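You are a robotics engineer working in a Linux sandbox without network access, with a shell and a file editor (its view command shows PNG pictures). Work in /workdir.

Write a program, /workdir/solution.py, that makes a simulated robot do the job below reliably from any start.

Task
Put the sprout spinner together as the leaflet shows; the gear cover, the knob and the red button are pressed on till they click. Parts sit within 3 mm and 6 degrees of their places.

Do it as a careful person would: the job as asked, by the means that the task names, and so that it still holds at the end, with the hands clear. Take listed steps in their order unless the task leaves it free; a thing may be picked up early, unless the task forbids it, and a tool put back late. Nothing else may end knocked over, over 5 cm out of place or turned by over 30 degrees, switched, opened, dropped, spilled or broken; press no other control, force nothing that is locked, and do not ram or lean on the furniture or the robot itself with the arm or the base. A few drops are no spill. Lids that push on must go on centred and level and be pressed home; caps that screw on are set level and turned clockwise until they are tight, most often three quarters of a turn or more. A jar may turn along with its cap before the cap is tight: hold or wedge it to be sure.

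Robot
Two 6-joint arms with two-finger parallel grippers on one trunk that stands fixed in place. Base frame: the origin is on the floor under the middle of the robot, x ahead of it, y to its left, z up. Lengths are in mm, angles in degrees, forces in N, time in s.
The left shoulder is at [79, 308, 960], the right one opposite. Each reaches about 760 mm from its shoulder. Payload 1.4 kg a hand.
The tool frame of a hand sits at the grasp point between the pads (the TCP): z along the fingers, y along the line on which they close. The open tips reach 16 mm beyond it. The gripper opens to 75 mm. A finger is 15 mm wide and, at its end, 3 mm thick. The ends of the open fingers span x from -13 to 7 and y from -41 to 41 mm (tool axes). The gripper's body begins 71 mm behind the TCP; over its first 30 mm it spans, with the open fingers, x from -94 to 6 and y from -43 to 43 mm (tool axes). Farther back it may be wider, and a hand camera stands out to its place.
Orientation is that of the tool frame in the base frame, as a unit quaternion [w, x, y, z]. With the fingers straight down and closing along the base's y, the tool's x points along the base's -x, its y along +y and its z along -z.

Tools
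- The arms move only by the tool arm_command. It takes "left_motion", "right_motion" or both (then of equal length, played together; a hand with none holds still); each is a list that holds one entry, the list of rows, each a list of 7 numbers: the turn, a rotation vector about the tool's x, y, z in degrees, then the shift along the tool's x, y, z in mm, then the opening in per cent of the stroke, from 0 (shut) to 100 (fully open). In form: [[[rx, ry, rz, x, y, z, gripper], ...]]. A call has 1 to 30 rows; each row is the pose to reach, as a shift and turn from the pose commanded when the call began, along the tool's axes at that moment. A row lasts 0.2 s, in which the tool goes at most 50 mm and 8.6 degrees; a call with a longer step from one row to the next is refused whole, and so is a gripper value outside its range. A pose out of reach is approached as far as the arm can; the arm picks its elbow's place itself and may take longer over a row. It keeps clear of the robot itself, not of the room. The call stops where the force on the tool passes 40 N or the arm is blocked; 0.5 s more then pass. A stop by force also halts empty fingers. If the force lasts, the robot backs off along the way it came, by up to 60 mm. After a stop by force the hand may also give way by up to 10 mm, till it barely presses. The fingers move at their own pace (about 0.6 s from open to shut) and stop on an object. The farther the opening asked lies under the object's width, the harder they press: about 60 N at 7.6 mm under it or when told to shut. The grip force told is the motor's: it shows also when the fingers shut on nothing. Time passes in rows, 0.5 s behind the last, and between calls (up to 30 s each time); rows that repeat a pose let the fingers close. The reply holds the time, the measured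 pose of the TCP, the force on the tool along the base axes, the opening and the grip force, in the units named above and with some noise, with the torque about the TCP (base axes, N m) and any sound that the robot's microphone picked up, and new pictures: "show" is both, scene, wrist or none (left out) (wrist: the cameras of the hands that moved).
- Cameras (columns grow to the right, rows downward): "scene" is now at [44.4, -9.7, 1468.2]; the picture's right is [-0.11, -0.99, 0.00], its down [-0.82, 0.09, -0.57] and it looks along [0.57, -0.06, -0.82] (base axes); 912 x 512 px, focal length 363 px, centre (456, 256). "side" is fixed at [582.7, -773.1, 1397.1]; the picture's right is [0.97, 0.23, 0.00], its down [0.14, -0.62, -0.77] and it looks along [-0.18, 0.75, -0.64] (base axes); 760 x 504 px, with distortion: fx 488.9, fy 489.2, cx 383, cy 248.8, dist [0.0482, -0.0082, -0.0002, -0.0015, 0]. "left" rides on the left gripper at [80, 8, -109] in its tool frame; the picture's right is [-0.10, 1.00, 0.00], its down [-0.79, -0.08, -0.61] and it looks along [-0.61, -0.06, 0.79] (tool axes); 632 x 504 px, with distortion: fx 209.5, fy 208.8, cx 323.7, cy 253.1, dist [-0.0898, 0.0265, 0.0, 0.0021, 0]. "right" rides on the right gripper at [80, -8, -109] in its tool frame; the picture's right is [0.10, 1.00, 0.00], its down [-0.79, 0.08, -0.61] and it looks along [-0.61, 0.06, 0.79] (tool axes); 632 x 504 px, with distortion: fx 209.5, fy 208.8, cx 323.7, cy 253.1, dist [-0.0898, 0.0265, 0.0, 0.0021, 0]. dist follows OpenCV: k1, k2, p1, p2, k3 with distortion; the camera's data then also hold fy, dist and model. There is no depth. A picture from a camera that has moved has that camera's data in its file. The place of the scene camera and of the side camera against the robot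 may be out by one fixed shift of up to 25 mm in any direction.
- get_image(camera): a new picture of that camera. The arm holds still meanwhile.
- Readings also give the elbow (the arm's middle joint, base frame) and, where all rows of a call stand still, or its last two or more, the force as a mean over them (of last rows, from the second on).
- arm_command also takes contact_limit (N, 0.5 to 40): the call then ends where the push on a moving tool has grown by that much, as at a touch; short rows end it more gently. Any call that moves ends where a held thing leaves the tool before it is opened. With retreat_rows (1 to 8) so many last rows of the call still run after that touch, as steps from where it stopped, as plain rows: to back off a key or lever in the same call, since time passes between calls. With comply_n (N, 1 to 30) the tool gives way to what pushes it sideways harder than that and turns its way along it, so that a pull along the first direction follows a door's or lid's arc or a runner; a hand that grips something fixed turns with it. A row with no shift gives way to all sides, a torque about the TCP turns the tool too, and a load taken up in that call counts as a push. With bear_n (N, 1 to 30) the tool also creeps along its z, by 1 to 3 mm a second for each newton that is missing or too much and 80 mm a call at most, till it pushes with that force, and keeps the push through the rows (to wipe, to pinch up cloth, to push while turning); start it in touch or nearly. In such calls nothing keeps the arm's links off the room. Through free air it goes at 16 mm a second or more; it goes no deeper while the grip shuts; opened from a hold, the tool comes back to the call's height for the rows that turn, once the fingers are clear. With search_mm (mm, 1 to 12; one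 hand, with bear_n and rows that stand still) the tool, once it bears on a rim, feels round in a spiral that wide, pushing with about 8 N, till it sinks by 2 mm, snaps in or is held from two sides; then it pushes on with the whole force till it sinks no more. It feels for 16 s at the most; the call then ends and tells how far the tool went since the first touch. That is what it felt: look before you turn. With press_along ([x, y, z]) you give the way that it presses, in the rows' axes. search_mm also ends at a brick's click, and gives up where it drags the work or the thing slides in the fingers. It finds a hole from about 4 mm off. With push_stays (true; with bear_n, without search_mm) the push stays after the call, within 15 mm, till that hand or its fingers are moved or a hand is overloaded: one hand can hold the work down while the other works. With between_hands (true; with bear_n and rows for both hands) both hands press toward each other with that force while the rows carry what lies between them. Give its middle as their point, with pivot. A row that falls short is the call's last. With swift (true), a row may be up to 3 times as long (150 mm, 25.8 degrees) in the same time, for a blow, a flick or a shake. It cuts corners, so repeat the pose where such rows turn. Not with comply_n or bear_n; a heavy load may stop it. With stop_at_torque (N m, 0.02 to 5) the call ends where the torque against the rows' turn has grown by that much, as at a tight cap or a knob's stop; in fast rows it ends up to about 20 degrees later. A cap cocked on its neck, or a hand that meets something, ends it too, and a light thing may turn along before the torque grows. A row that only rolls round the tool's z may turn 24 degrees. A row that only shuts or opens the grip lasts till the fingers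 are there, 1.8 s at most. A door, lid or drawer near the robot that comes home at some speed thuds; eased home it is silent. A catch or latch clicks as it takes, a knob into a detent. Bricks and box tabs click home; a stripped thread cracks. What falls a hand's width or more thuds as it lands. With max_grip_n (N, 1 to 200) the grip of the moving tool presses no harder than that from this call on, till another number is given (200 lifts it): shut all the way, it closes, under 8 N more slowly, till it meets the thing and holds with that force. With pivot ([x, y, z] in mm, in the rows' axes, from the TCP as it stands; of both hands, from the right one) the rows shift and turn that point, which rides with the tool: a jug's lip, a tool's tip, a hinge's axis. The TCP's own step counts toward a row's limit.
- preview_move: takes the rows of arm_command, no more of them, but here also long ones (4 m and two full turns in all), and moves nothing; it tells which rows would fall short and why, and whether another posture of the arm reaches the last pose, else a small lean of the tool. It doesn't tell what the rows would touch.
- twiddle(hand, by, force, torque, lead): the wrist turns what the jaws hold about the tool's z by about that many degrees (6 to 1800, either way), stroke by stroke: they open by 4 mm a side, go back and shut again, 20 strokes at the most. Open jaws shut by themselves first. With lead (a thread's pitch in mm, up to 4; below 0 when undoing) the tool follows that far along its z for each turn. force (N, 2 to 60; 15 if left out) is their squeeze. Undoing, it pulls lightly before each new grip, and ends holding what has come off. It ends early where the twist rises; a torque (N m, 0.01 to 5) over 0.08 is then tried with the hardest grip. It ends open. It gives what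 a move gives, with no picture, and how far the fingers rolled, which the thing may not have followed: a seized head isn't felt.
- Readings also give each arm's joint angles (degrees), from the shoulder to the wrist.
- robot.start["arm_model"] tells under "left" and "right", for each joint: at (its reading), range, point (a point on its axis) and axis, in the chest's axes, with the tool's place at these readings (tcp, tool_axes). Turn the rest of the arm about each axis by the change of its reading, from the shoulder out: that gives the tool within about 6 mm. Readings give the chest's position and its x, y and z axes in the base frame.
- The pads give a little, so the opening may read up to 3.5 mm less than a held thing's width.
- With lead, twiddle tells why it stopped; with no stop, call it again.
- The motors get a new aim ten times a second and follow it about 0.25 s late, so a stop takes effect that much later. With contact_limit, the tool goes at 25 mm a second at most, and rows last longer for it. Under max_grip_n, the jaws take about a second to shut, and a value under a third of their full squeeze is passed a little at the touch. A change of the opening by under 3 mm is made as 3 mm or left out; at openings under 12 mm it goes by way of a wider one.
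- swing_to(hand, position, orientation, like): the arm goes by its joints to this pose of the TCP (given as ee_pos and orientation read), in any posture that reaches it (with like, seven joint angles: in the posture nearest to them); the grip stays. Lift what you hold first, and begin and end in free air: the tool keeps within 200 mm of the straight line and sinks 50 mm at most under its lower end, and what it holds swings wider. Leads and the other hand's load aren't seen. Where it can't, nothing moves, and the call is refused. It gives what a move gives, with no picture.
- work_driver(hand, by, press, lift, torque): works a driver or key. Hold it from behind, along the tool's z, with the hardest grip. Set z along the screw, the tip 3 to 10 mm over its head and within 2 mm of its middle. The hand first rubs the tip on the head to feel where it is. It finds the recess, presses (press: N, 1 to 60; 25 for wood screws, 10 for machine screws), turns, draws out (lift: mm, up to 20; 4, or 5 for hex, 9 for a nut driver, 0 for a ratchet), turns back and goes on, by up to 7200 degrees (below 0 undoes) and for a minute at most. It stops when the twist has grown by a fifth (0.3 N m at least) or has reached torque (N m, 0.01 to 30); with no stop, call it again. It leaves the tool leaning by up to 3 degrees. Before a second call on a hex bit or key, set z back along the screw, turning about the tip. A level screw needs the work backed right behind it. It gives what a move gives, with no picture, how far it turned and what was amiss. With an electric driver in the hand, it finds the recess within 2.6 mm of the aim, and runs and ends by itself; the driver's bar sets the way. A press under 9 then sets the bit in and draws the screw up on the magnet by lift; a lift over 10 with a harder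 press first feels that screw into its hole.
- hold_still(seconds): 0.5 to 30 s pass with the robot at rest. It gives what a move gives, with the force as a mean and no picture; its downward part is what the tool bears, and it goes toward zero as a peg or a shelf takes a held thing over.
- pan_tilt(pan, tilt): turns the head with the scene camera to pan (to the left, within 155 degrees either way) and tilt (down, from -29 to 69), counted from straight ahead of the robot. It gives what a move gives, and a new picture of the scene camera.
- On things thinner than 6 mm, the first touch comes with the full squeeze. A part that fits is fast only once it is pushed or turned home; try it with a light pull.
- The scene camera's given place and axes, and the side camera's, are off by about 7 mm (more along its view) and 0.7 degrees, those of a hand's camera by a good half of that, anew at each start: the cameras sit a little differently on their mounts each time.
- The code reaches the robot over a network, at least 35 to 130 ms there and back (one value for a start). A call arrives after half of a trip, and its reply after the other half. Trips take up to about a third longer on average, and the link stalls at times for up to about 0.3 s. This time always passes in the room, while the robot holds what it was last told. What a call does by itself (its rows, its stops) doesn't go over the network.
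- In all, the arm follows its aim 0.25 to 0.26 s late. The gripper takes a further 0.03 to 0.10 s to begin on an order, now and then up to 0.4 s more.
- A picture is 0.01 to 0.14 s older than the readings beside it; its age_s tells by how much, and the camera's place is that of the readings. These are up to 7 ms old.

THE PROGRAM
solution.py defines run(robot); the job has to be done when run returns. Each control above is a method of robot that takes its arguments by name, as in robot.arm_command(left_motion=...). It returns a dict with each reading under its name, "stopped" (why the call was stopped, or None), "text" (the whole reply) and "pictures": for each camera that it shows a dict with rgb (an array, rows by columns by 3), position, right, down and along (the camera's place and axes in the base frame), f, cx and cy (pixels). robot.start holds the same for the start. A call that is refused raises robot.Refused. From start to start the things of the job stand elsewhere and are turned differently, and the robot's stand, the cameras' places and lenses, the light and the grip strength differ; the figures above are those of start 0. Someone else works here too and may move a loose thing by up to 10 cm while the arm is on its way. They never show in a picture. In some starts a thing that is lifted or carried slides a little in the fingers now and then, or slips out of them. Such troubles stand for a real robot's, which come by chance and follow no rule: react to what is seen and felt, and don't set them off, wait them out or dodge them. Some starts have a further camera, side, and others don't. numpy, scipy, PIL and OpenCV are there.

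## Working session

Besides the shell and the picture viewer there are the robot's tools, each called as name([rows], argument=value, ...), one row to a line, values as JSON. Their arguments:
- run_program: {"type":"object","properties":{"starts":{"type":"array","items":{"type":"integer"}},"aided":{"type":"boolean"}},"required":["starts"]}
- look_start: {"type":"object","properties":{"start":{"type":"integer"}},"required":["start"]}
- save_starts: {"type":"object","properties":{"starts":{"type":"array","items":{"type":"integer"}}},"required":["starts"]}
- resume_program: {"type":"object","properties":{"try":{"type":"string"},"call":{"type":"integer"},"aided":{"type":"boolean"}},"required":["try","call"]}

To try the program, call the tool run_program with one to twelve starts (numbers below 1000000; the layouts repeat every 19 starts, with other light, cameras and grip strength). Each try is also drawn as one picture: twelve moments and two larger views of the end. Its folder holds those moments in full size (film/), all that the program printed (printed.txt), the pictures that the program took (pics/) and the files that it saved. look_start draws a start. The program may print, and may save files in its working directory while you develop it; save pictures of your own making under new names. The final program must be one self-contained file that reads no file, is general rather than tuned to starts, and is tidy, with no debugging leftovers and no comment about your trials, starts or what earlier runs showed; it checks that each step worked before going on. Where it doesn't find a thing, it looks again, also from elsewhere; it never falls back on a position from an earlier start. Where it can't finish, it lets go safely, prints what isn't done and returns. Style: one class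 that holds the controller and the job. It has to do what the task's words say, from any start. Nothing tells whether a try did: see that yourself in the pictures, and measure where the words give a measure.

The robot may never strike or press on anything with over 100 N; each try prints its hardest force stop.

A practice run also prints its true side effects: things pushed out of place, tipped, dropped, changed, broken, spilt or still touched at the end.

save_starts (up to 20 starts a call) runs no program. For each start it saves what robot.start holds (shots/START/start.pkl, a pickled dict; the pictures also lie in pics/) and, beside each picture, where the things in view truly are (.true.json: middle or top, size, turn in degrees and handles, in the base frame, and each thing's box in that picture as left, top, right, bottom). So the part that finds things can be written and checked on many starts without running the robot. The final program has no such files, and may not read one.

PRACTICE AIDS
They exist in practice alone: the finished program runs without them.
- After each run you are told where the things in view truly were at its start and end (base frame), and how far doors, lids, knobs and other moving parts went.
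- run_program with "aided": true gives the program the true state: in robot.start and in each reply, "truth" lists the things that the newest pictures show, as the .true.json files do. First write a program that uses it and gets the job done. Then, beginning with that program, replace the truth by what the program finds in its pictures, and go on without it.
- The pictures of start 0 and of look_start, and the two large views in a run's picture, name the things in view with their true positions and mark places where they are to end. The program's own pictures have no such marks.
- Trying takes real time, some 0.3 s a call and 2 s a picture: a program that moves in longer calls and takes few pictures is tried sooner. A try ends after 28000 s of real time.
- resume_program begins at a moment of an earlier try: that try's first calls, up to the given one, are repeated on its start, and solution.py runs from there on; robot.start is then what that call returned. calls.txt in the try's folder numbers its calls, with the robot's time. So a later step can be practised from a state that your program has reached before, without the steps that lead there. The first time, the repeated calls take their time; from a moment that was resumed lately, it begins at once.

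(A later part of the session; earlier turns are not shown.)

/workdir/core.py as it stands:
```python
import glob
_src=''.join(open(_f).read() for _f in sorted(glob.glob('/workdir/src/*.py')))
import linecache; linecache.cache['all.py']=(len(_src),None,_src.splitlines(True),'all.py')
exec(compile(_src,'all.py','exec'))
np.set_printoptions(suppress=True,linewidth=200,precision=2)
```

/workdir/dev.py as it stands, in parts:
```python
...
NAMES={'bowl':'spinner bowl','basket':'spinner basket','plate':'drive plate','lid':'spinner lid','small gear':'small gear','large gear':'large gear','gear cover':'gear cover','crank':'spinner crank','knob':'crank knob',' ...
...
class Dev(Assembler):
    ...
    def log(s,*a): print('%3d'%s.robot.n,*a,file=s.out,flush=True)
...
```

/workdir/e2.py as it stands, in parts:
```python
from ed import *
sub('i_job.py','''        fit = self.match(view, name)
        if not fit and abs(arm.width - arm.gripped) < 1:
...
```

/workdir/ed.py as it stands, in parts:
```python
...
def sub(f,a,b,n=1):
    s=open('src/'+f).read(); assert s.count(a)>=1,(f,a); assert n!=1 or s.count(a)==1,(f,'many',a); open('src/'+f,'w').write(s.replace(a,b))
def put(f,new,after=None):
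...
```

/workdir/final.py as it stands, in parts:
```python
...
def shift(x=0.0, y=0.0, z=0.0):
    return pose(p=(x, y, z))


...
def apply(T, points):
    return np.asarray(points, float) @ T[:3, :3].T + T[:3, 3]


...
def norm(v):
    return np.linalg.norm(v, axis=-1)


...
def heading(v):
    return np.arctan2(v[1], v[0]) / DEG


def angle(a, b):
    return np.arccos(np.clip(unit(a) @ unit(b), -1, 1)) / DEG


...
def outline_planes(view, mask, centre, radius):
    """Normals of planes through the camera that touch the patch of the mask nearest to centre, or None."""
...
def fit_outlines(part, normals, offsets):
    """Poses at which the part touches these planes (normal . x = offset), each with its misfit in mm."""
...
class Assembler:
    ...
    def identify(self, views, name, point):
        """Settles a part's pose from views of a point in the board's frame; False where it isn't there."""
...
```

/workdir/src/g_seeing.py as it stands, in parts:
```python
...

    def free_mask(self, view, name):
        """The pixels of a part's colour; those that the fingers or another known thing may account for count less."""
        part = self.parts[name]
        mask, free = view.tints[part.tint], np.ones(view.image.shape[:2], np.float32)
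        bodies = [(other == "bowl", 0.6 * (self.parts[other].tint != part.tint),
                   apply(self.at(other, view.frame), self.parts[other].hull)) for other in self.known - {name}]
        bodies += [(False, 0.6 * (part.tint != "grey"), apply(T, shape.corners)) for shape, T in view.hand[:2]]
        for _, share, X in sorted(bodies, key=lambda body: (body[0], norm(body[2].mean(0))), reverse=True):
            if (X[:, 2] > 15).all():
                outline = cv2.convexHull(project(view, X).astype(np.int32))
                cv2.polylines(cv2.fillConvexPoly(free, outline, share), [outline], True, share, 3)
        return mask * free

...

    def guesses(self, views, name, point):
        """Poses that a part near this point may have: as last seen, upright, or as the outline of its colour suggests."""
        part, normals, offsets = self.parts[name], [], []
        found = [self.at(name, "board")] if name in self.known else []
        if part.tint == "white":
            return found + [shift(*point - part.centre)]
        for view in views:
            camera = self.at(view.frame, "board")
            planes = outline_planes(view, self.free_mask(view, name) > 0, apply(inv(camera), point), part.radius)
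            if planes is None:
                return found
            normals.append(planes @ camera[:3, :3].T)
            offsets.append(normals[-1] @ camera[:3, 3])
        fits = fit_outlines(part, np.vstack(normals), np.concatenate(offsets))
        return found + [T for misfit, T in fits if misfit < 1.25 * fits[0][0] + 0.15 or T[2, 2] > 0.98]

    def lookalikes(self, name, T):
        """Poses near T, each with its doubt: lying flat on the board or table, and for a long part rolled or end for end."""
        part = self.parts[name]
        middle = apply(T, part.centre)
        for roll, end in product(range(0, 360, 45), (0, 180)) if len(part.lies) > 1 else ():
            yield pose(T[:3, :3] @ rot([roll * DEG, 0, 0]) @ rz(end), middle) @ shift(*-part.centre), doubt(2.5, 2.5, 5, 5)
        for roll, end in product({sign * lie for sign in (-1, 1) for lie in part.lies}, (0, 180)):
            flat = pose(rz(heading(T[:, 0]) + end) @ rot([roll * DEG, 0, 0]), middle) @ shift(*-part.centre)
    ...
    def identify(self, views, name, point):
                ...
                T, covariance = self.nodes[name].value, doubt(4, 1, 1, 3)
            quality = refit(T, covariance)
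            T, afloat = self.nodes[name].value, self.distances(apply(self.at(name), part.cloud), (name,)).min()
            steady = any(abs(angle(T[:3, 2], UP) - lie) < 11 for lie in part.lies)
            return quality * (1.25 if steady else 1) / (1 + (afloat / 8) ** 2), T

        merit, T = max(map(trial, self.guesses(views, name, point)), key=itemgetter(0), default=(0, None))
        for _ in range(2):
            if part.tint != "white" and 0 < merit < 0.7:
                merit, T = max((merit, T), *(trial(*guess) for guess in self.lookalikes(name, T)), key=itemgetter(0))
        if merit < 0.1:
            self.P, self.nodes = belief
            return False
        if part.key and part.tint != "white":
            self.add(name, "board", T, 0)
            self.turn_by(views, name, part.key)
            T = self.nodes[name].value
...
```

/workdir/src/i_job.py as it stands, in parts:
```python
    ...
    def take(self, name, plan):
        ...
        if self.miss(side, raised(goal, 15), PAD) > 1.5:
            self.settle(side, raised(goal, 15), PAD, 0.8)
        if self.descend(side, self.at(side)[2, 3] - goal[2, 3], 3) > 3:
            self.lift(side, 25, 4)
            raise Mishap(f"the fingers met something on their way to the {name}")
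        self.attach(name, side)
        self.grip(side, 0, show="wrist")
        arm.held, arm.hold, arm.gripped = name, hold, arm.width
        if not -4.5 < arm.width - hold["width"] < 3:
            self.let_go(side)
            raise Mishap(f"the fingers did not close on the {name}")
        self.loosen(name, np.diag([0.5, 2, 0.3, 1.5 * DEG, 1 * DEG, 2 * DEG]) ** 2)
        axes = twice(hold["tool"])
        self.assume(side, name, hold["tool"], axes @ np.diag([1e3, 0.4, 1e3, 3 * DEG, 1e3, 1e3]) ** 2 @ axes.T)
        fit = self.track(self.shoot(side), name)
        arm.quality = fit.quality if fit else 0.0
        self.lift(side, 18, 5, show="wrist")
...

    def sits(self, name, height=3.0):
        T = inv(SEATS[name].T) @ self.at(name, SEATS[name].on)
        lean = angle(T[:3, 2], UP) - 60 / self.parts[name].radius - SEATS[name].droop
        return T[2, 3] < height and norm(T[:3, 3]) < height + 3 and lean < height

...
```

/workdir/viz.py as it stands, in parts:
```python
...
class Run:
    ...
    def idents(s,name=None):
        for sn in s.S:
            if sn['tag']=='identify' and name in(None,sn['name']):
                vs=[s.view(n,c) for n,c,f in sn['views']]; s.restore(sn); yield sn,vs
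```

```bash
cd /workdir; cat mkid.py; cat dev.py; ls runs | grep -E "^02[3-6]" | tr '\n' ' '; df -h /workdir | tail -1
```

```text
"mkid.py RUN..: cache of identify calls with truth -> idents/"
from viz import *
import glob,os
os.makedirs('idents',exist_ok=True)
for run in sys.argv[1:]:
  for folder in sorted(glob.glob(f'runs/{run}_start*')):
    if not os.path.exists(folder+'/snaps.pkl'): continue
    f=open(folder+'/calls.pkl','rb'); R=[]
    while True:
        try: R.append(pickle.load(f))
        except EOFError: break
    if R[0][1].get('n0'): continue
    out=[]
    for sn in snaps(folder):
        if sn['tag']=='view': last=globals().setdefault('V',{}); last[(sn['n'],sn['camera'])]=sn
        if sn['tag']=='identify' and sn['name'] not in ('bowl','basket','lid') and len(sn['views'])==2:
            tr=[t for n,c,fr in sn['views'] for t in R[n][2].get('truth') or [] if t['name']==NAMES[sn['name']]]
            out.append(dict(sn=sn,views=[(V[(n,c)],R[n][2]['pictures'][c]) for n,c,fr in sn['views']],truth=tr[-1] if tr else None))
    start=R[0][2]; start['pictures']={}
    pickle.dump((start,out),open('idents/'+folder.split('/')[1]+'.pkl','wb')); print(folder,len(out),end='; ')
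"dev wrapper: logs replies and belief; not part of the final program"
import os,sys,time,pickle,copy,traceback,json
os.environ['OMP_NUM_THREADS']=os.environ['OPENBLAS_NUM_THREADS']='1'
import core; from core import *
NAMES={'bowl':'spinner bowl','basket':'spinner basket','plate':'drive plate','lid':'spinner lid','small gear':'small gear','large gear':'large gear','gear cover':'gear cover','crank':'spinner crank','knob':'crank knob','button':'brake button','board':'spinner board'}
D6=np.r_[1,1,1,[1/DEG]*3]
def ps(T): return '(%.1f %.1f %.1f y%.1f t%.1f)'%(*T[:3,3],heading(T[:3,0]),angle(T[:3,2],UP))
class Tap:
    def __init__(s,r,log): s.r=r; s.start=vars(r).get('first',r.start); s.n=vars(r).get('n0',0); s.f=open('calls.pkl','wb'); s.Refused=r.Refused; s.log=log; s.keep('start',{'n0':s.n},s.start)
    def keep(s,k,kw,o):
        o=dict(o); o['pictures']={c:{**p,'rgb':cv2.imencode('.png',p['rgb'],[cv2.IMWRITE_PNG_COMPRESSION,1])[1]} for c,p in (o.get('pictures') or {}).items()}
        pickle.dump((k,kw,o),s.f); s.f.flush()
    def __getattr__(s,k):
        def f(**kw):
            o=getattr(s.r,k)(**kw); s.n+=1; s.keep(k,kw,o)
            s.truth={t['name']:t for t in o['truth']} if o.get('truth') else vars(s).get('truth',{})
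            extra=[l for l in o['text'].split('\n') if l and not l.startswith(('t:','left_','right_','chest','head pan','left joints','right joints','stops so far','taken','truth'))]
            if extra or o['stopped']: s.log('   !!',o['stopped'],extra)
            return o
        return f
def records(folder):
    f=open(folder+'/calls.pkl','rb')
    while True:
        try: k,kw,o=pickle.load(f)
        except EOFError: return
        for p in o['pictures'].values(): p['rgb']=cv2.imdecode(p['rgb'],1)
        yield k,kw,o
class End(BaseException): pass
class Replay:
    Refused=RuntimeError
    def __init__(s,folder): s.it=records(folder); s.start=next(s.it)[2]; s.n=0
    def __getattr__(s,k):
        def f(**kw):
            r=next(s.it,None); s.n+=1
            if r is None or r[0]!=k: raise End('%d %s'%(s.n,k))
            return r[2]
        return f
class Enough(BaseException): pass
class Dev(Assembler):
    hold={'tool':np.eye(4)}
    def __init__(s,robot,out='log.txt',tap=True):
        s.out=open(out,'w'); s.robot=robot=Tap(robot,s.log) if tap else robot; s.t0=time.process_time(); s.depth=0; s.snaps=open('snaps.pkl','wb') if tap else None
        super().__init__(robot); core.print=s.say
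    def log(s,*a): print('%3d'%s.robot.n,*a,file=s.out,flush=True)
    limit=12
    def say(s,*a):
        s.log('>>>',*a); print(s.robot.n,*a); s.limit-=1
        if s.limit==0: raise Enough()
    def state(s):
        return copy.deepcopy(dict(P=s.P.astype(np.float32).astype(float),nodes=s.nodes,known=s.known,placed=s.placed,white=s.white,arms=s.arms,clicked=s.clicked))
    def dump(s,tag,**k):
        if s.snaps: pickle.dump(dict(tag=tag,n=s.robot.n,state={**s.state(),'P':s.P},**k),s.snaps); s.snaps.flush()
    def shoot(s,c):
        v=super().shoot(c); v.n=s.robot.n; s.dump('view',camera=c,frame=v.frame); return v
    def track(s,v,name,slip=None):
        before=s.at(name,v.frame); s._fits=[]; f=super().track(v,name,slip)
        if not s.depth:
            s.log('     track',v.side,name,'OK' if f else 'NO',' | '.join('-' if not g else 'q%.2f c%.2f s%.0f d%s'%(g.quality,g.cover,g.surprise,np.round(gap(g.T,before)*D6,1)) for g in s._fits))
        return f
    def match(s,*a):
        f=super().match(*a)
        if hasattr(s,'_fits'): s._fits.append(f and copy.copy(f))
        return f
    def calibrate_mount(s,side):
        f=super().calibrate_mount(side); s.log('mount',side,round(f.quality,2),s.nodes[side+' camera'].value[:3,3])
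    def find_board(s,v):
        r=super().find_board(v); s.log('board',v.side,r,ps(s.at('board')),s.joint_errors(v.side)/DEG if v.side in SIDES else ''); return r
    def spot(s,v,name,*a):
        p=super().spot(v,name,*a); s.log('spot',name,None if p is None else apply(s.at('board'),p).round()); return p
    def settle(s,side,goal,point,tol):
        n=s.robot.n; super().settle(side,goal,point,tol); s.log('   settle',s.robot.n-n,'miss %.2f'%s.miss(side,goal,point),'dz %.1f'%(s.at(side)-goal)[2,3],'lag',s.arms[side].lag/DEG)
    def rel(s,side):
        name=s.arms[side].held
        if name in SEATS and SEATS[name].on in s.known:
            T,J=s.relative(name,SEATS[name].on); return '%s sd %s'%(ps(inv(SEATS[name].T)@T),(np.sqrt(np.diag(J@s.P@J.T))*D6).round(1))
        return ''
    def glide(s,side,way,pace,**k):
        z=s.at(side)[2,3]; super().glide(side,way,pace,**k); s.log('   glide %.1f went %.1f'%(way[2],s.at(side)[2,3]-z),'over %.1f'%s.overdrive(side),'F',s.arms[side].force,s.rel(side).split(' sd')[0] if norm(s.at(side)[:2,3]-s.at('bowl')[:2,3])<90 else '')
    def descend(s,side,*a):
        r=super().descend(side,*a); s.log('   descend left %.1f'%r); return r
    def grip(s,side,o,**k):
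        super().grip(side,o,**k); s.log('   grip',o,'w',s.arms[side].width,'f',s.reply[side+'_gripper_force'])
    def take(s,name,plan): s.log('TAKE',name); s.hold=plan.hold; s.dump('take',name=name,plan=plan); super().take(name,plan)
    def insert(s,side,T): s.log('INSERT',s.arms[side].held); s.dump('insert',side=side,T=T); super().insert(side,T)
    def turn_by(s,views,name,mark):
        sq=mark is s.parts[name].square
        if sq: s.dump('square',name=name,views=[(v.n,v.side,v.frame) for v in views])
        sc=super().turn_by(views,name,mark); o=np.argsort(-sc)[:4]; s.log('   square' if sq else '   spin',name,np.array(mark[1])[o],sc[o].round(3),ps(s.at(name)))
    def identify(s,views,name,place):
        s.dump('identify',name=name,place=place,views=[(v.n,v.side,v.frame) for v in views])
        s.depth+=1; t=time.process_time(); r=super().identify(views,name,place); s.depth-=1
        s.log('IDENT',name,round(r,2),ps(s.at(name)) if r else '','%.1fs'%(time.process_time()-t)); return r
    def showplan(s,tag,name,p,t):
        if p:
            H=s.at(name)@p.hold['tool']; E=p.goal@p.hold['tool']
            s.log(tag,name,p.side,'cost %.1f'%p.cost,'pitch %.0f/%.0f yaw %.0f/%.0f'%(angle(H[:3,2],-UP),angle(E[:3,2],-UP),heading(H[:3,1])-90,heading(E[:3,1])-90),'w',p.hold['width'],'to',ps(p.goal),'%.1fs'%(time.process_time()-t))
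        else: s.log(tag,name,None)
        return p
    def plan(s,name,goals,**k):
        t=time.process_time(); s.dump('plan',name=name); return s.showplan('PLAN',name,super().plan(name,goals,**k),t)
    def plan_lying(s,side,name,*a):
        t=time.process_time(); return s.showplan('LYING',name,super().plan_lying(side,name,*a),t)
    def swivel(s,side,axis,spins):
        super().swivel(side,axis,spins); s.log('   swivel %.0f %.0f'%(abs(spins).max(),spins[-1]),'over %.1f'%s.overdrive(side),s.rel(side).split(' sd')[0])
    def press(s,side,f):
        super().press(side,f); s.log('   press',f,sorted(s.clicked),'over %.1f'%s.overdrive(side),s.rel(side).split(' sd')[0])
    def stir(s,side,d,f):
        super().stir(side,d,f); s.log('   stir',d.round(1),f,'over %.1f'%s.overdrive(side),s.rel(side).split(' sd')[0])
    def regain(s,side):
        if s.arms[side].unsure:
            b=s.arms[side].aim-s.arms[side].q; super().regain(side); s.log('   regain',b/DEG,(s.arms[side].aim-s.arms[side].q)/DEG)
    def see_load(s,side,v):
        r=super().see_load(side,v)
        s.log('   load',s.arms[side].held,bool(r),(gap(s.at(s.arms[side].held,side),inv(s.hold['tool']))*D6).round(1),'w',s.arms[side].width,s.rel(side).split(' sd')[0] if norm(s.at(side)[:2,3]-s.at('bowl')[:2,3])<90 else ''); return r
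    def work_in(s,side,a):
        s.dump('work',side=side); n=s.robot.n; s.used=[]; name=s.arms[side].held; r=super().work_in(side,a); s.log('WORK',name,a,r,s.robot.n-n,'h %.1f'%s.height(name)); return r
    def check_seated(s,side,name):
        r=super().check_seated(side,name); s.log('SEATED',name,bool(r),ps(inv(SEATS[name].T)@s.at(name,SEATS[name].on)),'bowl',ps(s.at('bowl')))
        for k in ('lid','large gear','crank',name):
            t=vars(s.robot).get('truth',{}).get(NAMES[k]); t and s.log('   TRUE',{a:b for a,b in t.items() if a!='box'})
        return r
    def fit(s,name): s.log('FIT',name); s.dump('fit',name=name); return super().fit(name)
    def find_stack(s): s.log('STACK'); super().find_stack(); s.log('STACK found',ps(s.at('bowl')))
    def point_crank(s,side):
        a=heading(s.at('crank','lid')[:,0]); super().point_crank(side); s.log('   point %.1f -> %.1f'%(a,heading(s.at('crank','lid')[:,0])))
    def finish(s):
        import resource
        s.log('END',{k:ps(s.at(k)) for k in s.known},'cpu %.0f rss %.0f'%(time.process_time()-s.t0,resource.getrusage(0).ru_maxrss/1e3)); print('placed',len(s.placed),'calls',s.robot.n)
def go(robot,f=None):
    A=Dev(robot)
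    try: f(A) if f else A.run()
    except Enough: pass
    except Exception: A.limit=9; A.say(traceback.format_exc()[-700:])
    A.finish()
def snaps(folder):
    f=open(folder+'/snaps.pkl','rb')
    while True:
        try: yield pickle.load(f)
        except EOFError: return
class Again:
    def __init__(s,r,first,n): s.r=r; s.first=first; s.n0=n
    def __getattr__(s,k): return getattr(s.r,k)
def resume(robot,cases):
    "cases: {(folder,n): f(A,snap)}; picks the one whose reply is robot.start"
    for (folder,n),f in cases.items():
        folder='/workdir/runs/'+folder; it=records(folder); _,kw,first=next(it); o=None
        for k,(_,_,r) in enumerate(it,kw.get('n0',0)+1):
            if 'left_ee_pos' in r: o=r
            if k==n: last=r; break
        if 'left_ee_pos' in robot.start and norm(np.subtract(o['left_ee_pos']+o['right_ee_pos'],robot.start['left_ee_pos']+robot.start['right_ee_pos']))<6 or 'left_ee_pos' not in robot.start: break
    else: raise SystemExit('no case')
    A=Dev(Again(robot,first,n)); S=list(snaps(folder)); sn=([x for x in S if x['n']==n] or [x for x in S if x['n']==n+1][:1])[-1]
    for k,v in sn['state'].items(): setattr(A,k,v)
    A.hold=next((a.hold for a in A.arms.values() if a.held and hasattr(a,'hold')),A.hold)
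    A.reply={**o,**robot.start}; A.read(A.reply); A.views=[]
    try: f(A,sn)
    except Enough: pass
    except Exception: A.limit=9; A.say(traceback.format_exc()[-700:])
    A.finish()
023_start76 023_start77 023_start78 023_start79 023_start80 023_start83 023_start84 023_start88 023_start90 023_start92 023_start93 023_start94 024_start84 024_start88 024_start96 024_start98 025_start100 025_start101 025_start102 025_start104 025_start105 025_start106 025_start108 025_start110 025_start112 025_start95 025_start97 025_start99 026_start1 026_start14 026_start16 026_start18 026_start2 026_start3 026_start5 026_start7 026_start9 /dev/vda        252G   19G   63G  23% /
```

```bash
cd /workdir; for s in $(ls runs | grep "^026_" | sed 's/026_start//'); do echo "== $s"; grep -E "DROP|TRUE|identify (lid|plate|basket)" runs/026_start$s/log.txt | sed 's/  */ /g' | cut -c1-170 | awk '/DROP/{d=1} d' | head -24; done 2>/dev/null | head -150
```

```text
== 1
 74 DROP basket 31 35 (434.0 -36.0 803.1 y-120.9 t1.1) from bowl [-2. 3. 45.]
 76 TRUE {'name': 'spinner basket', 'centre': [445.0, -34.0, 790.0], 'size': [124.0, 126.0, 54.0], 'yaw': -117.0, 'tilt': 0, 'foot_top_z': [763.0, 817.0]}
 99 DROP plate 33 33 (434.4 -37.1 840.1 y-31.4 t0.9) from bowl [-1. 1. 82.]
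101 TRUE {'name': 'drive plate', 'centre': [444.0, -33.0, 820.0], 'size': [126.0, 126.0, 19.0], 'yaw': -118.0, 'tilt': 0, 'foot_top_z': [811.0, 830.0]}
124 DROP lid 15 21 (498.1 -103.5 862.0 y-50.9 t1.7) from bowl [ 63. -65. 104.]
126 TRUE {'name': 'spinner lid', 'centre': [527.0, -171.0, 772.0], 'size': [192.0, 150.0, 15.0], 'yaw': -32.0, 'tilt': 6, 'foot_top_z': [751.0, 792.0]}
180 TRUE {'name': 'spinner lid', 'centre': [445.0, -34.0, 839.0], 'size': [192.0, 150.0, 15.0], 'yaw': -31.0, 'tilt': 0, 'foot_top_z': [832.0, 847.0]}
180 TRUE {'name': 'large gear', 'centre': [400.0, -333.0, 771.0], 'size': [47.0, 48.0, 30.0], 'yaw': -61.0, 'tilt': 0, 'foot_top_z': [756.0, 786.0]}
180 TRUE {'name': 'spinner crank', 'centre': [534.0, -413.0, 767.0], 'size': [66.0, 24.0, 23.0], 'yaw': -68.0, 'tilt': 1, 'foot_top_z': [755.0, 779.0]}
180 TRUE {'name': 'spinner lid', 'centre': [445.0, -34.0, 839.0], 'size': [192.0, 150.0, 15.0], 'yaw': -31.0, 'tilt': 0, 'foot_top_z': [832.0, 847.0]}
== 14
 60 DROP basket 24 41 (482.9 134.4 856.3 y-75.2 t8.6) from bowl [-29. 70. 100.]
 62 TRUE {'name': 'spinner basket', 'centre': [505.0, 103.0, 857.0], 'size': [124.0, 126.0, 54.0], 'yaw': 23.0, 'tilt': 19, 'foot_top_z': [809.0, 904.0]}
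 83 DROP plate 31 40 (508.7 106.0 867.3 y-152.0 t2.7) from bowl [ -3. 42. 109.]
 85 TRUE {'name': 'drive plate', 'centre': [514.0, 71.0, 823.0], 'size': [126.0, 126.0, 19.0], 'yaw': -137.0, 'tilt': 8, 'foot_top_z': [801.0, 845.0]}
== 16
 81 DROP basket 32 37 (450.4 -0.8 825.5 y-138.9 t0.5) from bowl [-1. -0. 71.]
 83 TRUE {'name': 'spinner basket', 'centre': [443.0, 2.0, 790.0], 'size': [124.0, 126.0, 54.0], 'yaw': 139.0, 'tilt': 0, 'foot_top_z': [763.0, 817.0]}
113 DROP plate 32 32 (449.0 0.1 838.0 y-139.3 t0.2) from bowl [-2. 1. 83.]
115 TRUE {'name': 'drive plate', 'centre': [445.0, 2.0, 820.0], 'size': [126.0, 126.0, 19.0], 'yaw': 42.0, 'tilt': 0, 'foot_top_z': [811.0, 830.0]}
167 DROP lid 16 30 (545.2 -189.3 846.4 y-6.5 t9.5) from bowl [ 93. -189. 91.]
169 TRUE {'name': 'spinner lid', 'centre': [538.0, -191.0, 777.0], 'size': [192.0, 150.0, 15.0], 'yaw': -10.0, 'tilt': 11, 'foot_top_z': [747.0, 807.0]}
208 TRUE {'name': 'spinner lid', 'centre': [444.0, 2.0, 839.0], 'size': [192.0, 150.0, 15.0], 'yaw': -49.0, 'tilt': 0, 'foot_top_z': [832.0, 847.0]}
208 TRUE {'name': 'large gear', 'centre': [377.0, -419.0, 771.0], 'size': [47.0, 48.0, 30.0], 'yaw': -61.0, 'tilt': 0, 'foot_top_z': [756.0, 786.0]}
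208 TRUE {'name': 'spinner crank', 'centre': [417.0, -325.0, 767.0], 'size': [66.0, 24.0, 23.0], 'yaw': -96.0, 'tilt': 0, 'foot_top_z': [756.0, 779.0]}
208 TRUE {'name': 'spinner lid', 'centre': [444.0, 2.0, 839.0], 'size': [192.0, 150.0, 15.0], 'yaw': -49.0, 'tilt': 0, 'foot_top_z': [832.0, 847.0]}
== 18
 54 DROP basket 18 34 (488.3 85.1 871.8 y-160.5 t1.0) from bowl [ 56. 96. 113.]
 56 TRUE {'name': 'spinner basket', 'centre': [520.0, 103.0, 843.0], 'size': [124.0, 126.0, 54.0], 'yaw': -93.0, 'tilt': 35, 'foot_top_z': [773.0, 913.0]}
125 TRUE {'name': 'spinner lid', 'centre': [532.0, -186.0, 763.0], 'size': [192.0, 150.0, 15.0], 'yaw': -90.0, 'tilt': 0, 'foot_top_z': [756.0, 771.0]}
125 TRUE {'name': 'large gear', 'centre': [363.0, -192.0, 771.0], 'size': [47.0, 48.0, 30.0], 'yaw': 179.0, 'tilt': 0, 'foot_top_z': [756.0, 786.0]}
125 TRUE {'name': 'spinner crank', 'centre': [502.0, -321.0, 767.0], 'size': [66.0, 24.0, 23.0], 'yaw': 177.0, 'tilt': 0, 'foot_top_z': [756.0, 779.0]}
125 TRUE {'name': 'spinner basket', 'centre': [444.0, -9.0, 790.0], 'size': [124.0, 126.0, 54.0], 'yaw': 142.0, 'tilt': 0, 'foot_top_z': [763.0, 817.0]}
141 DROP plate 36 39 (429.8 -8.6 841.1 y150.3 t1.1) from bowl [-1. 2. 81.]
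143 TRUE {'name': 'drive plate', 'centre': [444.0, -13.0, 823.0], 'size': [126.0, 126.0, 19.0], 'yaw': 148.0, 'tilt': 4, 'foot_top_z': [808.0, 838.0]}
166 DROP lid 12 31 (509.7 -180.3 852.1 y-58.2 t9.2) from bowl [ 78. -170. 92.]
168 TRUE {'name': 'spinner lid', 'centre': [523.0, -180.0, 763.0], 'size': [192.0, 150.0, 15.0], 'yaw': -58.0, 'tilt': 0, 'foot_top_z': [756.0, 771.0]}
244 TRUE {'name': 'spinner lid', 'centre': [444.0, -8.0, 840.0], 'size': [192.0, 150.0, 15.0], 'yaw': 60.0, 'tilt': 1, 'foot_top_z': [831.0, 849.0]}
244 TRUE {'name': 'large gear', 'centre': [363.0, -192.0, 771.0], 'size': [47.0, 48.0, 30.0], 'yaw': 179.0, 'tilt': 0, 'foot_top_z': [756.0, 786.0]}
244 TRUE {'name': 'spinner crank', 'centre': [502.0, -321.0, 767.0], 'size': [66.0, 24.0, 23.0], 'yaw': 177.0, 'tilt': 0, 'foot_top_z': [756.0, 779.0]}
244 TRUE {'name': 'spinner lid', 'centre': [444.0, -8.0, 840.0], 'size': [192.0, 150.0, 15.0], 'yaw': 60.0, 'tilt': 1, 'foot_top_z': [831.0, 849.0]}
== 2
 81 DROP basket 10 27 (538.6 141.6 844.5 y0.2 t0.8) from bowl [ 89. 140. 91.]
 83 TRUE {'name': 'spinner basket', 'centre': [530.0, 140.0, 783.0], 'size': [124.0, 126.0, 54.0], 'yaw': -92.0, 'tilt': 0, 'foot_top_z': [756.0, 810.0]}
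117 TRUE {'name': 'spinner lid', 'centre': [529.0, -265.0, 763.0], 'size': [192.0, 150.0, 15.0], 'yaw': -90.0, 'tilt': 0, 'foot_top_z': [756.0, 771.0]}
117 TRUE {'name': 'large gear', 'centre': [403.0, -244.0, 771.0], 'size': [47.0, 48.0, 30.0], 'yaw': -14.0, 'tilt': 0, 'foot_top_z': [756.0, 786.0]}
117 TRUE {'name': 'spinner crank', 'centre': [354.0, -347.0, 767.0], 'size': [66.0, 24.0, 23.0], 'yaw': 171.0, 'tilt': 0, 'foot_top_z': [756.0, 779.0]}
117 TRUE {'name': 'spinner basket', 'centre': [442.0, 1.0, 790.0], 'size': [124.0, 126.0, 54.0], 'yaw': -148.0, 'tilt': 0, 'foot_top_z': [763.0, 817.0]}
133 DROP plate 13 41 (526.3 316.0 861.6 y-53.7 t4.1) from bowl [ 78. 315. 107.]
135 TRUE {'name': 'drive plate', 'centre': [519.0, 314.0, 765.0], 'size': [126.0, 126.0, 19.0], 'yaw': -142.0, 'tilt': 0, 'foot_top_z': [756.0, 775.0]}
167 TRUE {'name': 'spinner lid', 'centre': [529.0, -265.0, 763.0], 'size': [192.0, 150.0, 15.0], 'yaw': -90.0, 'tilt': 0, 'foot_top_z': [756.0, 771.0]}
167 TRUE {'name': 'large gear', 'centre': [403.0, -244.0, 771.0], 'size': [47.0, 48.0, 30.0], 'yaw': -14.0, 'tilt': 0, 'foot_top_z': [756.0, 786.0]}
167 TRUE {'name': 'spinner crank', 'centre': [354.0, -347.0, 767.0], 'size': [66.0, 24.0, 23.0], 'yaw': 171.0, 'tilt': 0, 'foot_top_z': [756.0, 779.0]}
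167 TRUE {'name': 'drive plate', 'centre': [442.0, -1.0, 820.0], 'size': [126.0, 126.0, 19.0], 'yaw': 58.0, 'tilt': 0, 'foot_top_z': [811.0, 830.0]}
234 TRUE {'name': 'spinner lid', 'centre': [442.0, 0.0, 839.0], 'size': [192.0, 150.0, 15.0], 'yaw': -30.0, 'tilt': 0, 'foot_top_z': [832.0, 847.0]}
234 TRUE {'name': 'large gear', 'centre': [403.0, -244.0, 771.0], 'size': [47.0, 48.0, 30.0], 'yaw': -14.0, 'tilt': 0, 'foot_top_z': [756.0, 786.0]}
234 TRUE {'name': 'spinner crank', 'centre': [354.0, -347.0, 767.0], 'size': [66.0, 24.0, 23.0], 'yaw': 171.0, 'tilt': 0, 'foot_top_z': [756.0, 779.0]}
234 TRUE {'name': 'spinner lid', 'centre': [442.0, 0.0, 839.0], 'size': [192.0, 150.0, 15.0], 'yaw': -30.0, 'tilt': 0, 'foot_top_z': [832.0, 847.0]}
== 3
105 DROP basket 26 35 (457.6 5.7 855.4 y-117.7 t1.4) from bowl [ 3. 8. 94.]
107 TRUE {'name': 'spinner basket', 'centre': [470.0, -1.0, 790.0], 'size': [124.0, 126.0, 54.0], 'yaw': 150.0, 'tilt': 0, 'foot_top_z': [763.0, 817.0]}
128 DROP plate 24 41 (485.9 148.0 857.1 y-91.5 t12.9) from bowl [ 31. 150. 96.]
130 TRUE {'name': 'drive plate', 'centre': [499.0, 134.0, 765.0], 'size': [126.0, 126.0, 19.0], 'yaw': 162.0, 'tilt': 0, 'foot_top_z': [756.0, 775.0]}
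170 TRUE {'name': 'spinner lid', 'centre': [579.0, -215.0, 763.0], 'size': [192.0, 150.0, 15.0], 'yaw': -90.0, 'tilt': 0, 'foot_top_z': [756.0, 771.0]}
170 TRUE {'name': 'large gear', 'centre': [421.0, -431.0, 755.0], 'size': [47.0, 48.0, 30.0], 'yaw': -74.0, 'tilt': 0, 'foot_top_z': [740.0, 770.0]}
170 TRUE {'name': 'spinner crank', 'centre': [417.0, -294.0, 767.0], 'size': [66.0, 24.0, 23.0], 'yaw': 87.0, 'tilt': 0, 'foot_top_z': [756.0, 779.0]}
170 TRUE {'name': 'drive plate', 'centre': [470.0, -2.0, 820.0], 'size': [126.0, 126.0, 19.0], 'yaw': -167.0, 'tilt': 0, 'foot_top_z': [811.0, 830.0]}
187 DROP lid 9 22 (559.9 -210.9 850.4 y-89.3 t1.8) from bowl [ 106. -209. 88.]
189 TRUE {'name': 'spinner lid', 'centre': [574.0, -214.0, 763.0], 'size': [192.0, 150.0, 15.0], 'yaw': -90.0, 'tilt': 0, 'foot_top_z': [756.0, 771.0]}
229 TRUE {'name': 'spinner lid', 'centre': [468.0, -1.0, 839.0], 'size': [192.0, 150.0, 15.0], 'yaw': -74.0, 'tilt': 0, 'foot_top_z': [832.0, 847.0]}
229 TRUE {'name': 'large gear', 'centre': [421.0, -431.0, 755.0], 'size': [47.0, 48.0, 30.0], 'yaw': -74.0, 'tilt': 0, 'foot_top_z': [740.0, 770.0]}
229 TRUE {'name': 'spinner crank', 'centre': [417.0, -294.0, 767.0], 'size': [66.0, 24.0, 23.0], 'yaw': 87.0, 'tilt': 0, 'foot_top_z': [756.0, 779.0]}
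229 TRUE {'name': 'spinner lid', 'centre': [468.0, -1.0, 839.0], 'size': [192.0, 150.0, 15.0], 'yaw': -74.0, 'tilt': 0, 'foot_top_z': [832.0, 847.0]}
== 5
 88 DROP basket 29 34 (446.3 1.4 815.6 y60.8 t1.3) from bowl [-2. 3. 57.]
 90 TRUE {'name': 'spinner basket', 'centre': [463.0, 0.0, 790.0], 'size': [124.0, 126.0, 54.0], 'yaw': 163.0, 'tilt': 0, 'foot_top_z': [763.0, 817.0]}
113 DROP plate 6 30 (505.8 310.9 835.7 y-1.9 t1.4) from bowl [ 58. 313. 76.]
115 TRUE {'name': 'drive plate', 'centre': [520.0, 312.0, 765.0], 'size': [126.0, 126.0, 19.0], 'yaw': -89.0, 'tilt': 0, 'foot_top_z': [756.0, 775.0]}
150 TRUE {'name': 'spinner lid', 'centre': [594.0, -311.0, 763.0], 'size': [192.0, 150.0, 15.0], 'yaw': 90.0, 'tilt': 0, 'foot_top_z': [756.0, 771.0]}
150 TRUE {'name': 'large gear', 'centre': [463.0, -265.0, 771.0], 'size': [47.0, 48.0, 30.0], 'yaw': 47.0, 'tilt': 0, 'foot_top_z': [756.0, 786.0]}
150 TRUE {'name': 'spinner crank', 'centre': [403.0, -354.0, 767.0], 'size': [66.0, 24.0, 23.0], 'yaw': -152.0, 'tilt': 0, 'foot_top_z': [756.0, 779.0]}
150 TRUE {'name': 'drive plate', 'centre': [464.0, -1.0, 820.0], 'size': [126.0, 126.0, 19.0], 'yaw': 123.0, 'tilt': 0, 'foot_top_z': [811.0, 830.0]}
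195 DROP lid 30 31 (448.1 -8.6 860.6 y-59.6 t0.9) from bowl [ 0. -7. 101.]
197 TRUE {'name': 'spinner lid', 'centre': [463.0, -6.0, 850.0], 'size': [192.0, 150.0, 15.0], 'yaw': -60.0, 'tilt': 9, 'foot_top_z': [832.0, 869.0]}
232 TRUE {'name': 'spinner lid', 'centre': [463.0, -1.0, 839.0], 'size': [192.0, 150.0, 15.0], 'yaw': -59.0, 'tilt': 0, 'foot_top_z': [832.0, 847.0]}
232 TRUE {'name': 'large gear', 'centre': [463.0, -265.0, 771.0], 'size': [47.0, 48.0, 30.0], 'yaw': 47.0, 'tilt': 0, 'foot_top_z': [756.0, 786.0]}
232 TRUE {'name': 'spinner crank', 'centre': [403.0, -354.0, 767.0], 'size': [66.0, 24.0, 23.0], 'yaw': -152.0, 'tilt': 0, 'foot_top_z': [756.0, 779.0]}
232 TRUE {'name': 'spinner lid', 'centre': [463.0, -1.0, 839.0], 'size': [192.0, 150.0, 15.0], 'yaw': -59.0, 'tilt': 0, 'foot_top_z': [832.0, 847.0]}
== 7
 83 DROP basket 41 41 (449.5 7.3 796.6 y165.5 t0.3) from bowl [ 0. -1. 41.]
 85 TRUE {'name': 'spinner basket', 'centre': [454.0, 6.0, 790.0], 'size': [124.0, 126.0, 54.0], 'yaw': 156.0, 'tilt': 0, 'foot_top_z': [763.0, 817.0]}
108 DROP plate 22 32 (478.4 74.1 854.0 y5.1 t0.4) from bowl [30. 65. 98.]
110 TRUE {'name': 'drive plate', 'centre': [529.0, 113.0, 765.0], 'size': [126.0, 126.0, 19.0], 'yaw': 12.0, 'tilt': 0, 'foot_top_z': [756.0, 775.0]}
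163 TRUE {'name': 'spinner lid', 'centre': [579.0, -215.0, 763.0], 'size': [192.0, 150.0, 15.0], 'yaw': -90.0, 'tilt': 0, 'foot_top_z': [756.0, 771.0]}
163 TRUE {'name': 'large gear', 'centre': [439.0, -180.0, 771.0], 'size': [47.0, 48.0, 30.0], 'yaw': -90.0, 'tilt': 0, 'foot_top_z': [756.0, 786.0]}
163 TRUE {'name': 'spinner crank', 'centre': [464.0, -256.0, 767.0], 'size': [66.0, 24.0, 23.0], 'yaw': 60.0, 'tilt': 0, 'foot_top_z': [756.0, 779.0]}
163 TRUE {'name': 'drive plate', 'centre': [453.0, 4.0, 820.0], 'size': [126.0, 126.0, 19.0], 'yaw': 90.0, 'tilt': 0, 'foot_top_z': [811.0, 830.0]}
182 DROP lid 12 24 (556.5 -171.3 847.0 y-89.9 t2.0) from bowl [ 110. -179. 91.]
184 TRUE {'name': 'spinner lid', 'centre': [562.0, -175.0, 763.0], 'size': [192.0, 150.0, 15.0], 'yaw': -90.0, 'tilt': 0, 'foot_top_z': [756.0, 771.0]}
239 TRUE {'name': 'spinner lid', 'centre': [451.0, 4.0, 839.0], 'size': [192.0, 150.0, 15.0], 'yaw': -88.0, 'tilt': 0, 'foot_top_z': [832.0, 847.0]}
239 TRUE {'name': 'large gear', 'centre': [439.0, -180.0, 771.0], 'size': [47.0, 48.0, 30.0], 'yaw': -90.0, 'tilt': 0, 'foot_top_z': [756.0, 786.0]}
239 TRUE {'name': 'spinner crank', 'centre': [464.0, -256.0, 767.0], 'size': [66.0, 24.0, 23.0], 'yaw': 60.0, 'tilt': 0, 'foot_top_z': [756.0, 779.0]}
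239 TRUE {'name': 'spinner lid', 'centre': [451.0, 4.0, 839.0], 'size': [192.0, 150.0, 15.0], 'yaw': -88.0, 'tilt': 0, 'foot_top_z': [832.0, 847.0]}
== 9
 81 DROP basket 32 32 (450.0 2.2 794.3 y-103.7 t0.8) from bowl [-1. 2. 39.]
 83 TRUE {'name': 'spinner basket', 'centre': [445.0, 1.0, 790.0], 'size': [124.0, 126.0, 54.0], 'yaw': 177.0, 'tilt': 0, 'foot_top_z': [763.0, 817.0]}
108 DROP plate 8 33 (494.8 312.4 846.8 y-25.0 t1.5) from bowl [ 44. 312. 90.]
110 TRUE {'name': 'drive plate', 'centre': [487.0, 311.0, 765.0], 'size': [126.0, 126.0, 19.0], 'yaw': -25.0, 'tilt': 0, 'foot_top_z': [756.0, 775.0]}
148 TRUE {'name': 'spinner lid', 'centre': [579.0, -315.0, 763.0], 'size': [192.0, 150.0, 15.0], 'yaw': -90.0, 'tilt': 0, 'foot_top_z': [756.0, 771.0]}
148 TRUE {'name': 'large gear', 'centre': [455.0, -284.0, 771.0], 'size': [47.0, 48.0, 30.0], 'yaw': 113.0, 'tilt': 0, 'foot_top_z': [756.0, 786.0]}
148 TRUE {'name': 'spinner crank', 'centre': [416.0, -440.0, 767.0], 'size': [66.0, 24.0, 23.0], 'yaw': -163.0, 'tilt': 0, 'foot_top_z': [756.0, 779.0]}
148 TRUE {'name': 'drive plate', 'centre': [444.0, 1.0, 820.0], 'size': [126.0, 126.0, 19.0], 'yaw': -146.0, 'tilt': 0, 'foot_top_z': [811.0, 830.0]}
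165 DROP lid 26 26 (450.7 -6.6 859.1 y-60.0 t1.1) from bowl [ 0. -6. 102.]
167 TRUE {'name': 'spinner lid', 'centre': [444.0, -5.0, 850.0], 'size': [192.0, 150.0, 15.0], 'yaw': -60.0, 'tilt': 9, 'foot_top_z': [832.0, 869.0]}
204 TRUE {'name': 'spinner lid', 'centre': [445.0, 1.0, 839.0], 'size': [192.0, 150.0, 15.0], 'yaw': -59.0, 'tilt': 0, 'foot_top_z': [832.0, 847.0]}
204 TRUE {'name': 'large gear', 'centre': [455.0, -284.0, 771.0], 'size': [47.0, 48.0, 30.0], 'yaw': 113.0, 'tilt': 0, 'foot_top_z': [756.0, 786.0]}
204 TRUE {'name': 'spinner crank', 'centre': [416.0, -440.0, 767.0], 'size': [66.0, 24.0, 23.0], 'yaw': -163.0, 'tilt': 0, 'foot_top_z': [756.0, 779.0]}
204 TRUE {'name': 'spinner lid', 'centre': [445.0, 1.0, 839.0], 'size': [192.0, 150.0, 15.0], 'yaw': -59.0, 'tilt': 0, 'foot_top_z': [832.0, 847.0]}
```

```bash
cd /workdir; cat > t57.py <<'E'
"large part idents in run 026 with weak merit"
from viz import *
import glob
for folder in sorted(glob.glob('runs/026_start*'))[int(sys.argv[1])::2]:
    weak=[(int(l.split()[0]),l.split()[2]) for l in open(folder+'/log.txt') if ' IDENT ' in l and l.split()[2] in('lid','plate','basket') and float(l.split()[3])<0.4 and int(l.split()[0])>40]
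    if not weak: continue
    r=Run(folder)
    for name in {w[1] for w in weak}:
      for sn,vs in r.idents(name):
        if (sn['n'],name) not in weak: continue
        A=r.A; tr=[t for n,c,fr in sn['views'] for t in r.R[n][2].get('truth') or [] if t['name']==NAMES[name]]
        t0=time.time(); m=A.identify(vs,name,sn['place']); t=tr[-1] if tr else None
        c=apply(A.at(name),A.parts[name].centre).round() if m else None
        print(folder[9:],sn['n'],name,'%.2f'%m,c,m and 'y%.0f t%.0f'%(heading(A.at(name)[:,0]),angle(A.at(name)[:3,2],UP)),'| true',t and (t['centre'],t['yaw'],t['tilt']),'at',apply(A.at('board'),sn['place']).round(),'%.0fs'%(time.time()-t0),flush=True)
    del r
E
(python t57.py 0 > a.out 2>&1; python t57.py 1 > b.out 2>&1); cat a.out b.out
```

```text
start1 132 lid 0.00 None False | true ([527.0, -171.0, 772.0], -32.0, 6) at [ 499. -103.  841.] 2s
start1 136 lid 0.27 [ 516. -176.  772.] y-33 t4 | true ([527.0, -171.0, 772.0], -32.0, 6) at [ 525. -185.  766.] 1s
start16 175 lid 0.27 [ 545. -195.  778.] y-10 t10 | true ([538.0, -191.0, 777.0], -10.0, 11) at [ 547. -189.  785.] 2s
start2 192 lid 0.00 None False | true ([491.0, -169.0, 763.0], -68.0, 0) at [ 516. -140.  838.] 2s
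start5 203 lid 0.35 [447.  -8. 855.] y-60 t8 | true ([463.0, -6.0, 850.0], -60.0, 9) at [448.  -6. 855.] 3s
start9 173 lid 0.35 [450.  -7. 852.] y-60 t8 | true ([444.0, -5.0, 850.0], -60.0, 9) at [452.  -4. 853.] 3s
start14 91 plate 0.11 [510.  98. 841.] y-152 t15 | true ([514.0, 71.0, 823.0], -137.0, 8) at [510. 105. 845.] 1s
start14 106 plate 0.15 [510.  92. 838.] y-108 t12 | true ([514.0, 71.0, 823.0], -137.0, 8) at [508.  93. 840.] 1s
start14 122 plate 0.00 None False | true ([514.0, 71.0, 823.0], -137.0, 8) at [511.  92. 837.] 0s
start14 126 plate 0.00 None False | true ([514.0, 71.0, 823.0], -137.0, 8) at [547.  79. 767.] 0s
start14 130 plate 0.00 None False | true ([514.0, 71.0, 823.0], -137.0, 8) at [571.  88. 832.] 0s
start14 132 plate 0.00 None False | true ([514.0, 71.0, 823.0], -137.0, 8) at [625.  97. 767.] 0s
start14 135 plate 0.00 None False | true ([514.0, 71.0, 823.0], -137.0, 8) at [293. 172. 767.] 0s
start14 144 plate 0.00 None False | true ([514.0, 71.0, 823.0], -137.0, 8) at [ 294. -183.  767.] 0s
start14 149 plate 0.00 None False | true ([514.0, 71.0, 823.0], -137.0, 8) at [547.  80. 767.] 0s
start14 153 plate 0.00 None False | true ([514.0, 71.0, 823.0], -137.0, 8) at [562. 104. 836.] 0s
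start14 155 plate 0.00 None False | true ([514.0, 71.0, 823.0], -137.0, 8) at [619. 116. 767.] 0s
start14 158 plate 0.00 None False | true ([514.0, 71.0, 823.0], -137.0, 8) at [293. 173. 767.] 0s
start14 162 plate 0.00 None False | true ([514.0, 71.0, 823.0], -137.0, 8) at [ 295. -183.  767.] 0s
start14 172 plate 0.00 None False | true ([514.0, 71.0, 823.0], -137.0, 8) at [548.  80. 767.] 0s
start14 176 plate 0.00 None False | true ([514.0, 71.0, 823.0], -137.0, 8) at [561. 108. 836.] 0s
start14 178 plate 0.00 None False | true ([514.0, 71.0, 823.0], -137.0, 8) at [617. 120. 767.] 0s
start14 181 plate 0.00 None False | true ([514.0, 71.0, 823.0], -137.0, 8) at [293. 175. 767.] 0s
start14 185 plate 0.00 None False | true ([514.0, 71.0, 823.0], -137.0, 8) at [ 295. -181.  767.] 0s
start18 174 lid 0.29 [ 505. -184.  775.] y-58 t3 | true ([523.0, -180.0, 763.0], -58.0, 0) at [ 511. -180.  778.] 3s
start18 208 lid 0.00 None False | true ([515.0, -165.0, 763.0], -66.0, 0) at [ 543. -195.  818.] 3s
start7 116 plate 0.00 None False | true ([529.0, 113.0, 765.0], 12.0, 0) at [480.  73. 839.] 0s
```

```bash
cd /workdir; cp -r src src_026; python - <<'E'
from ed import *
sub('i_job.py','def sits(self, name, height=3.0):','def sits(self, name, height=2.0):')
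sub('i_job.py','if not -4.5 < arm.width - hold["width"] < 3:','if not max(hold["width"] - 4.5, 0.2) < arm.width < hold["width"] + 3:')
sub('g_seeing.py','''    def free_mask(self, view, name):
        """The pixels of a part's colour; those that the fingers or another known thing may account for count less."""
        part = self.parts[name]
        mask, free = view.tints[part.tint], np.ones(view.image.shape[:2], np.float32)
''','''    def free_mask(self, view, name, tint=None):
        """The pixels of a part's colour; those that the fingers or another known thing may account for count less."""
        part = self.parts[name]
        mask, free = view.tints[tint or part.tint], np.ones(view.image.shape[:2], np.float32)
''')
put('g_seeing.py','''
    def guesses(self, views, name, point):
        """Poses that a part near this point may have: as last seen, on its seat, upright, or as its outline suggests."""
        part, normals, offsets = self.parts[name], [], []
        found = [self.at(name, "board")] if name in self.known else []
        if name in SEATS and SEATS[name].on in self.known & {"bowl", *self.placed}:
            seated = self.at(SEATS[name].on, "board") @ SEATS[name].T
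            found += [seated] * (norm(apply(seated, part.centre) - point) < 25 + part.radius / 2)
        if part.tint == "white":
            return found + [shift(*point - part.centre)]
        for view in views:
            camera = self.at(view.frame, "board")
            for tint in [part.tint] + ["shade"] * (part.tint == "grey"):
                planes = outline_planes(view, self.free_mask(view, name, tint) > 0, apply(inv(camera), point), part.radius)
                if planes is not None:
                    break
            else:
                return found
            normals.append(planes @ camera[:3, :3].T)
            offsets.append(normals[-1] @ camera[:3, 3])
        fits = fit_outlines(part, np.vstack(normals), np.concatenate(offsets))
        return found + [T for misfit, T in fits if misfit < 1.25 * fits[0][0] + 0.15 or T[2, 2] > 0.98]
''')
sub('g_seeing.py','''            if part.tint != "white" and 0 < merit < 0.7:''','''            if 0 < merit < (0.4 if part.tint == "white" else 0.7):''')
E
(python t57.py 0 > a.out 2>&1; python t57.py 1 > b.out 2>&1); cat a.out b.out; grep -h "IDENT \(lid\|bowl\)" runs/025_start*/log.txt | awk '{print $3,$4}' | sort | tr '\n' ' '
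```

```text
Traceback (most recent call last):
  File "/workdir/t57.py", line 12, in <module>
    t0=time.time(); m=A.identify(vs,name,sn['place']); t=tr[-1] if tr else None
                      ~~~~~~~~~~^^^^^^^^^^^^^^^^^^^^^
  File "all.py", line 1387, in identify
    merit, T = max(map(trial, self.guesses(views, name, point)), key=itemgetter(0), default=(0, None))
                              ~~~~~~~~~~~~^^^^^^^^^^^^^^^^^^^^
  File "all.py", line 1340, in guesses
    found += [seated] * (norm(apply(seated, part.centre) - point) < 25 + part.radius / 2)
             ~~~~~~~~~^~~~~~~~~~~~~~~~~~~~~~~~~~~~~~~~~~~~~~~~~~~~~~~~~~~~~~~~~~~~~~~~~~~
TypeError: can't multiply sequence by non-int of type 'numpy.bool'
Traceback (most recent call last):
  File "/workdir/t57.py", line 12, in <module>
    t0=time.time(); m=A.identify(vs,name,sn['place']); t=tr[-1] if tr else None
                      ~~~~~~~~~~^^^^^^^^^^^^^^^^^^^^^
  File "all.py", line 1387, in identify
    merit, T = max(map(trial, self.guesses(views, name, point)), key=itemgetter(0), default=(0, None))
                              ~~~~~~~~~~~~^^^^^^^^^^^^^^^^^^^^
  File "all.py", line 1340, in guesses
    found += [seated] * (norm(apply(seated, part.centre) - point) < 25 + part.radius / 2)
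             ~~~~~~~~~^~~~~~~~~~~~~~~~~~~~~~~~~~~~~~~~~~~~~~~~~~~~~~~~~~~~~~~~~~~~~~~~~~~
TypeError: can't multiply sequence by non-int of type 'numpy.bool'
bowl 0.56 bowl 0.58 bowl 0.59 bowl 0.59 bowl 0.59 bowl 0.6 bowl 0.61 bowl 0.62 bowl 0.62 bowl 0.63 bowl 0.63 bowl 0.63 bowl 0.63 bowl 0.63 bowl 0.64 bowl 0.66 bowl 0.67 bowl 0.67 bowl 0.68 bowl 0.68 bowl 0.68 bowl 0.68 bowl 0.69 bowl 0.69 bowl 0.69 bowl 0.69 bowl 0.69 bowl 0.69 bowl 0.69 bowl 0.7 bowl 0.7 bowl 0.7 bowl 0.7 bowl 0.7 bowl 0.71 bowl 0.71 bowl 0.72 bowl 0.72 bowl 0.72 bowl 0.72 bowl 0.74 bowl 0.74 bowl 0.75 bowl 0.75 bowl 0.77 bowl 0.77 bowl 0.78 bowl 0.79 lid 0.76 lid 0.76 lid 0.77 lid 0.79 lid 0.8 lid 0.84 lid 0.85 lid 0.86 lid 0.86 lid 0.86 lid 0.87 lid 0.88 lid 0.88 lid 0.89 lid 0.89 lid 0.91 lid 0.92 lid 0.93 lid 0.93 lid 0.94 lid 0.94 lid 0.95 lid 0.95 lid 0.95 lid 0.95 lid 0.96 lid 0.98 
```

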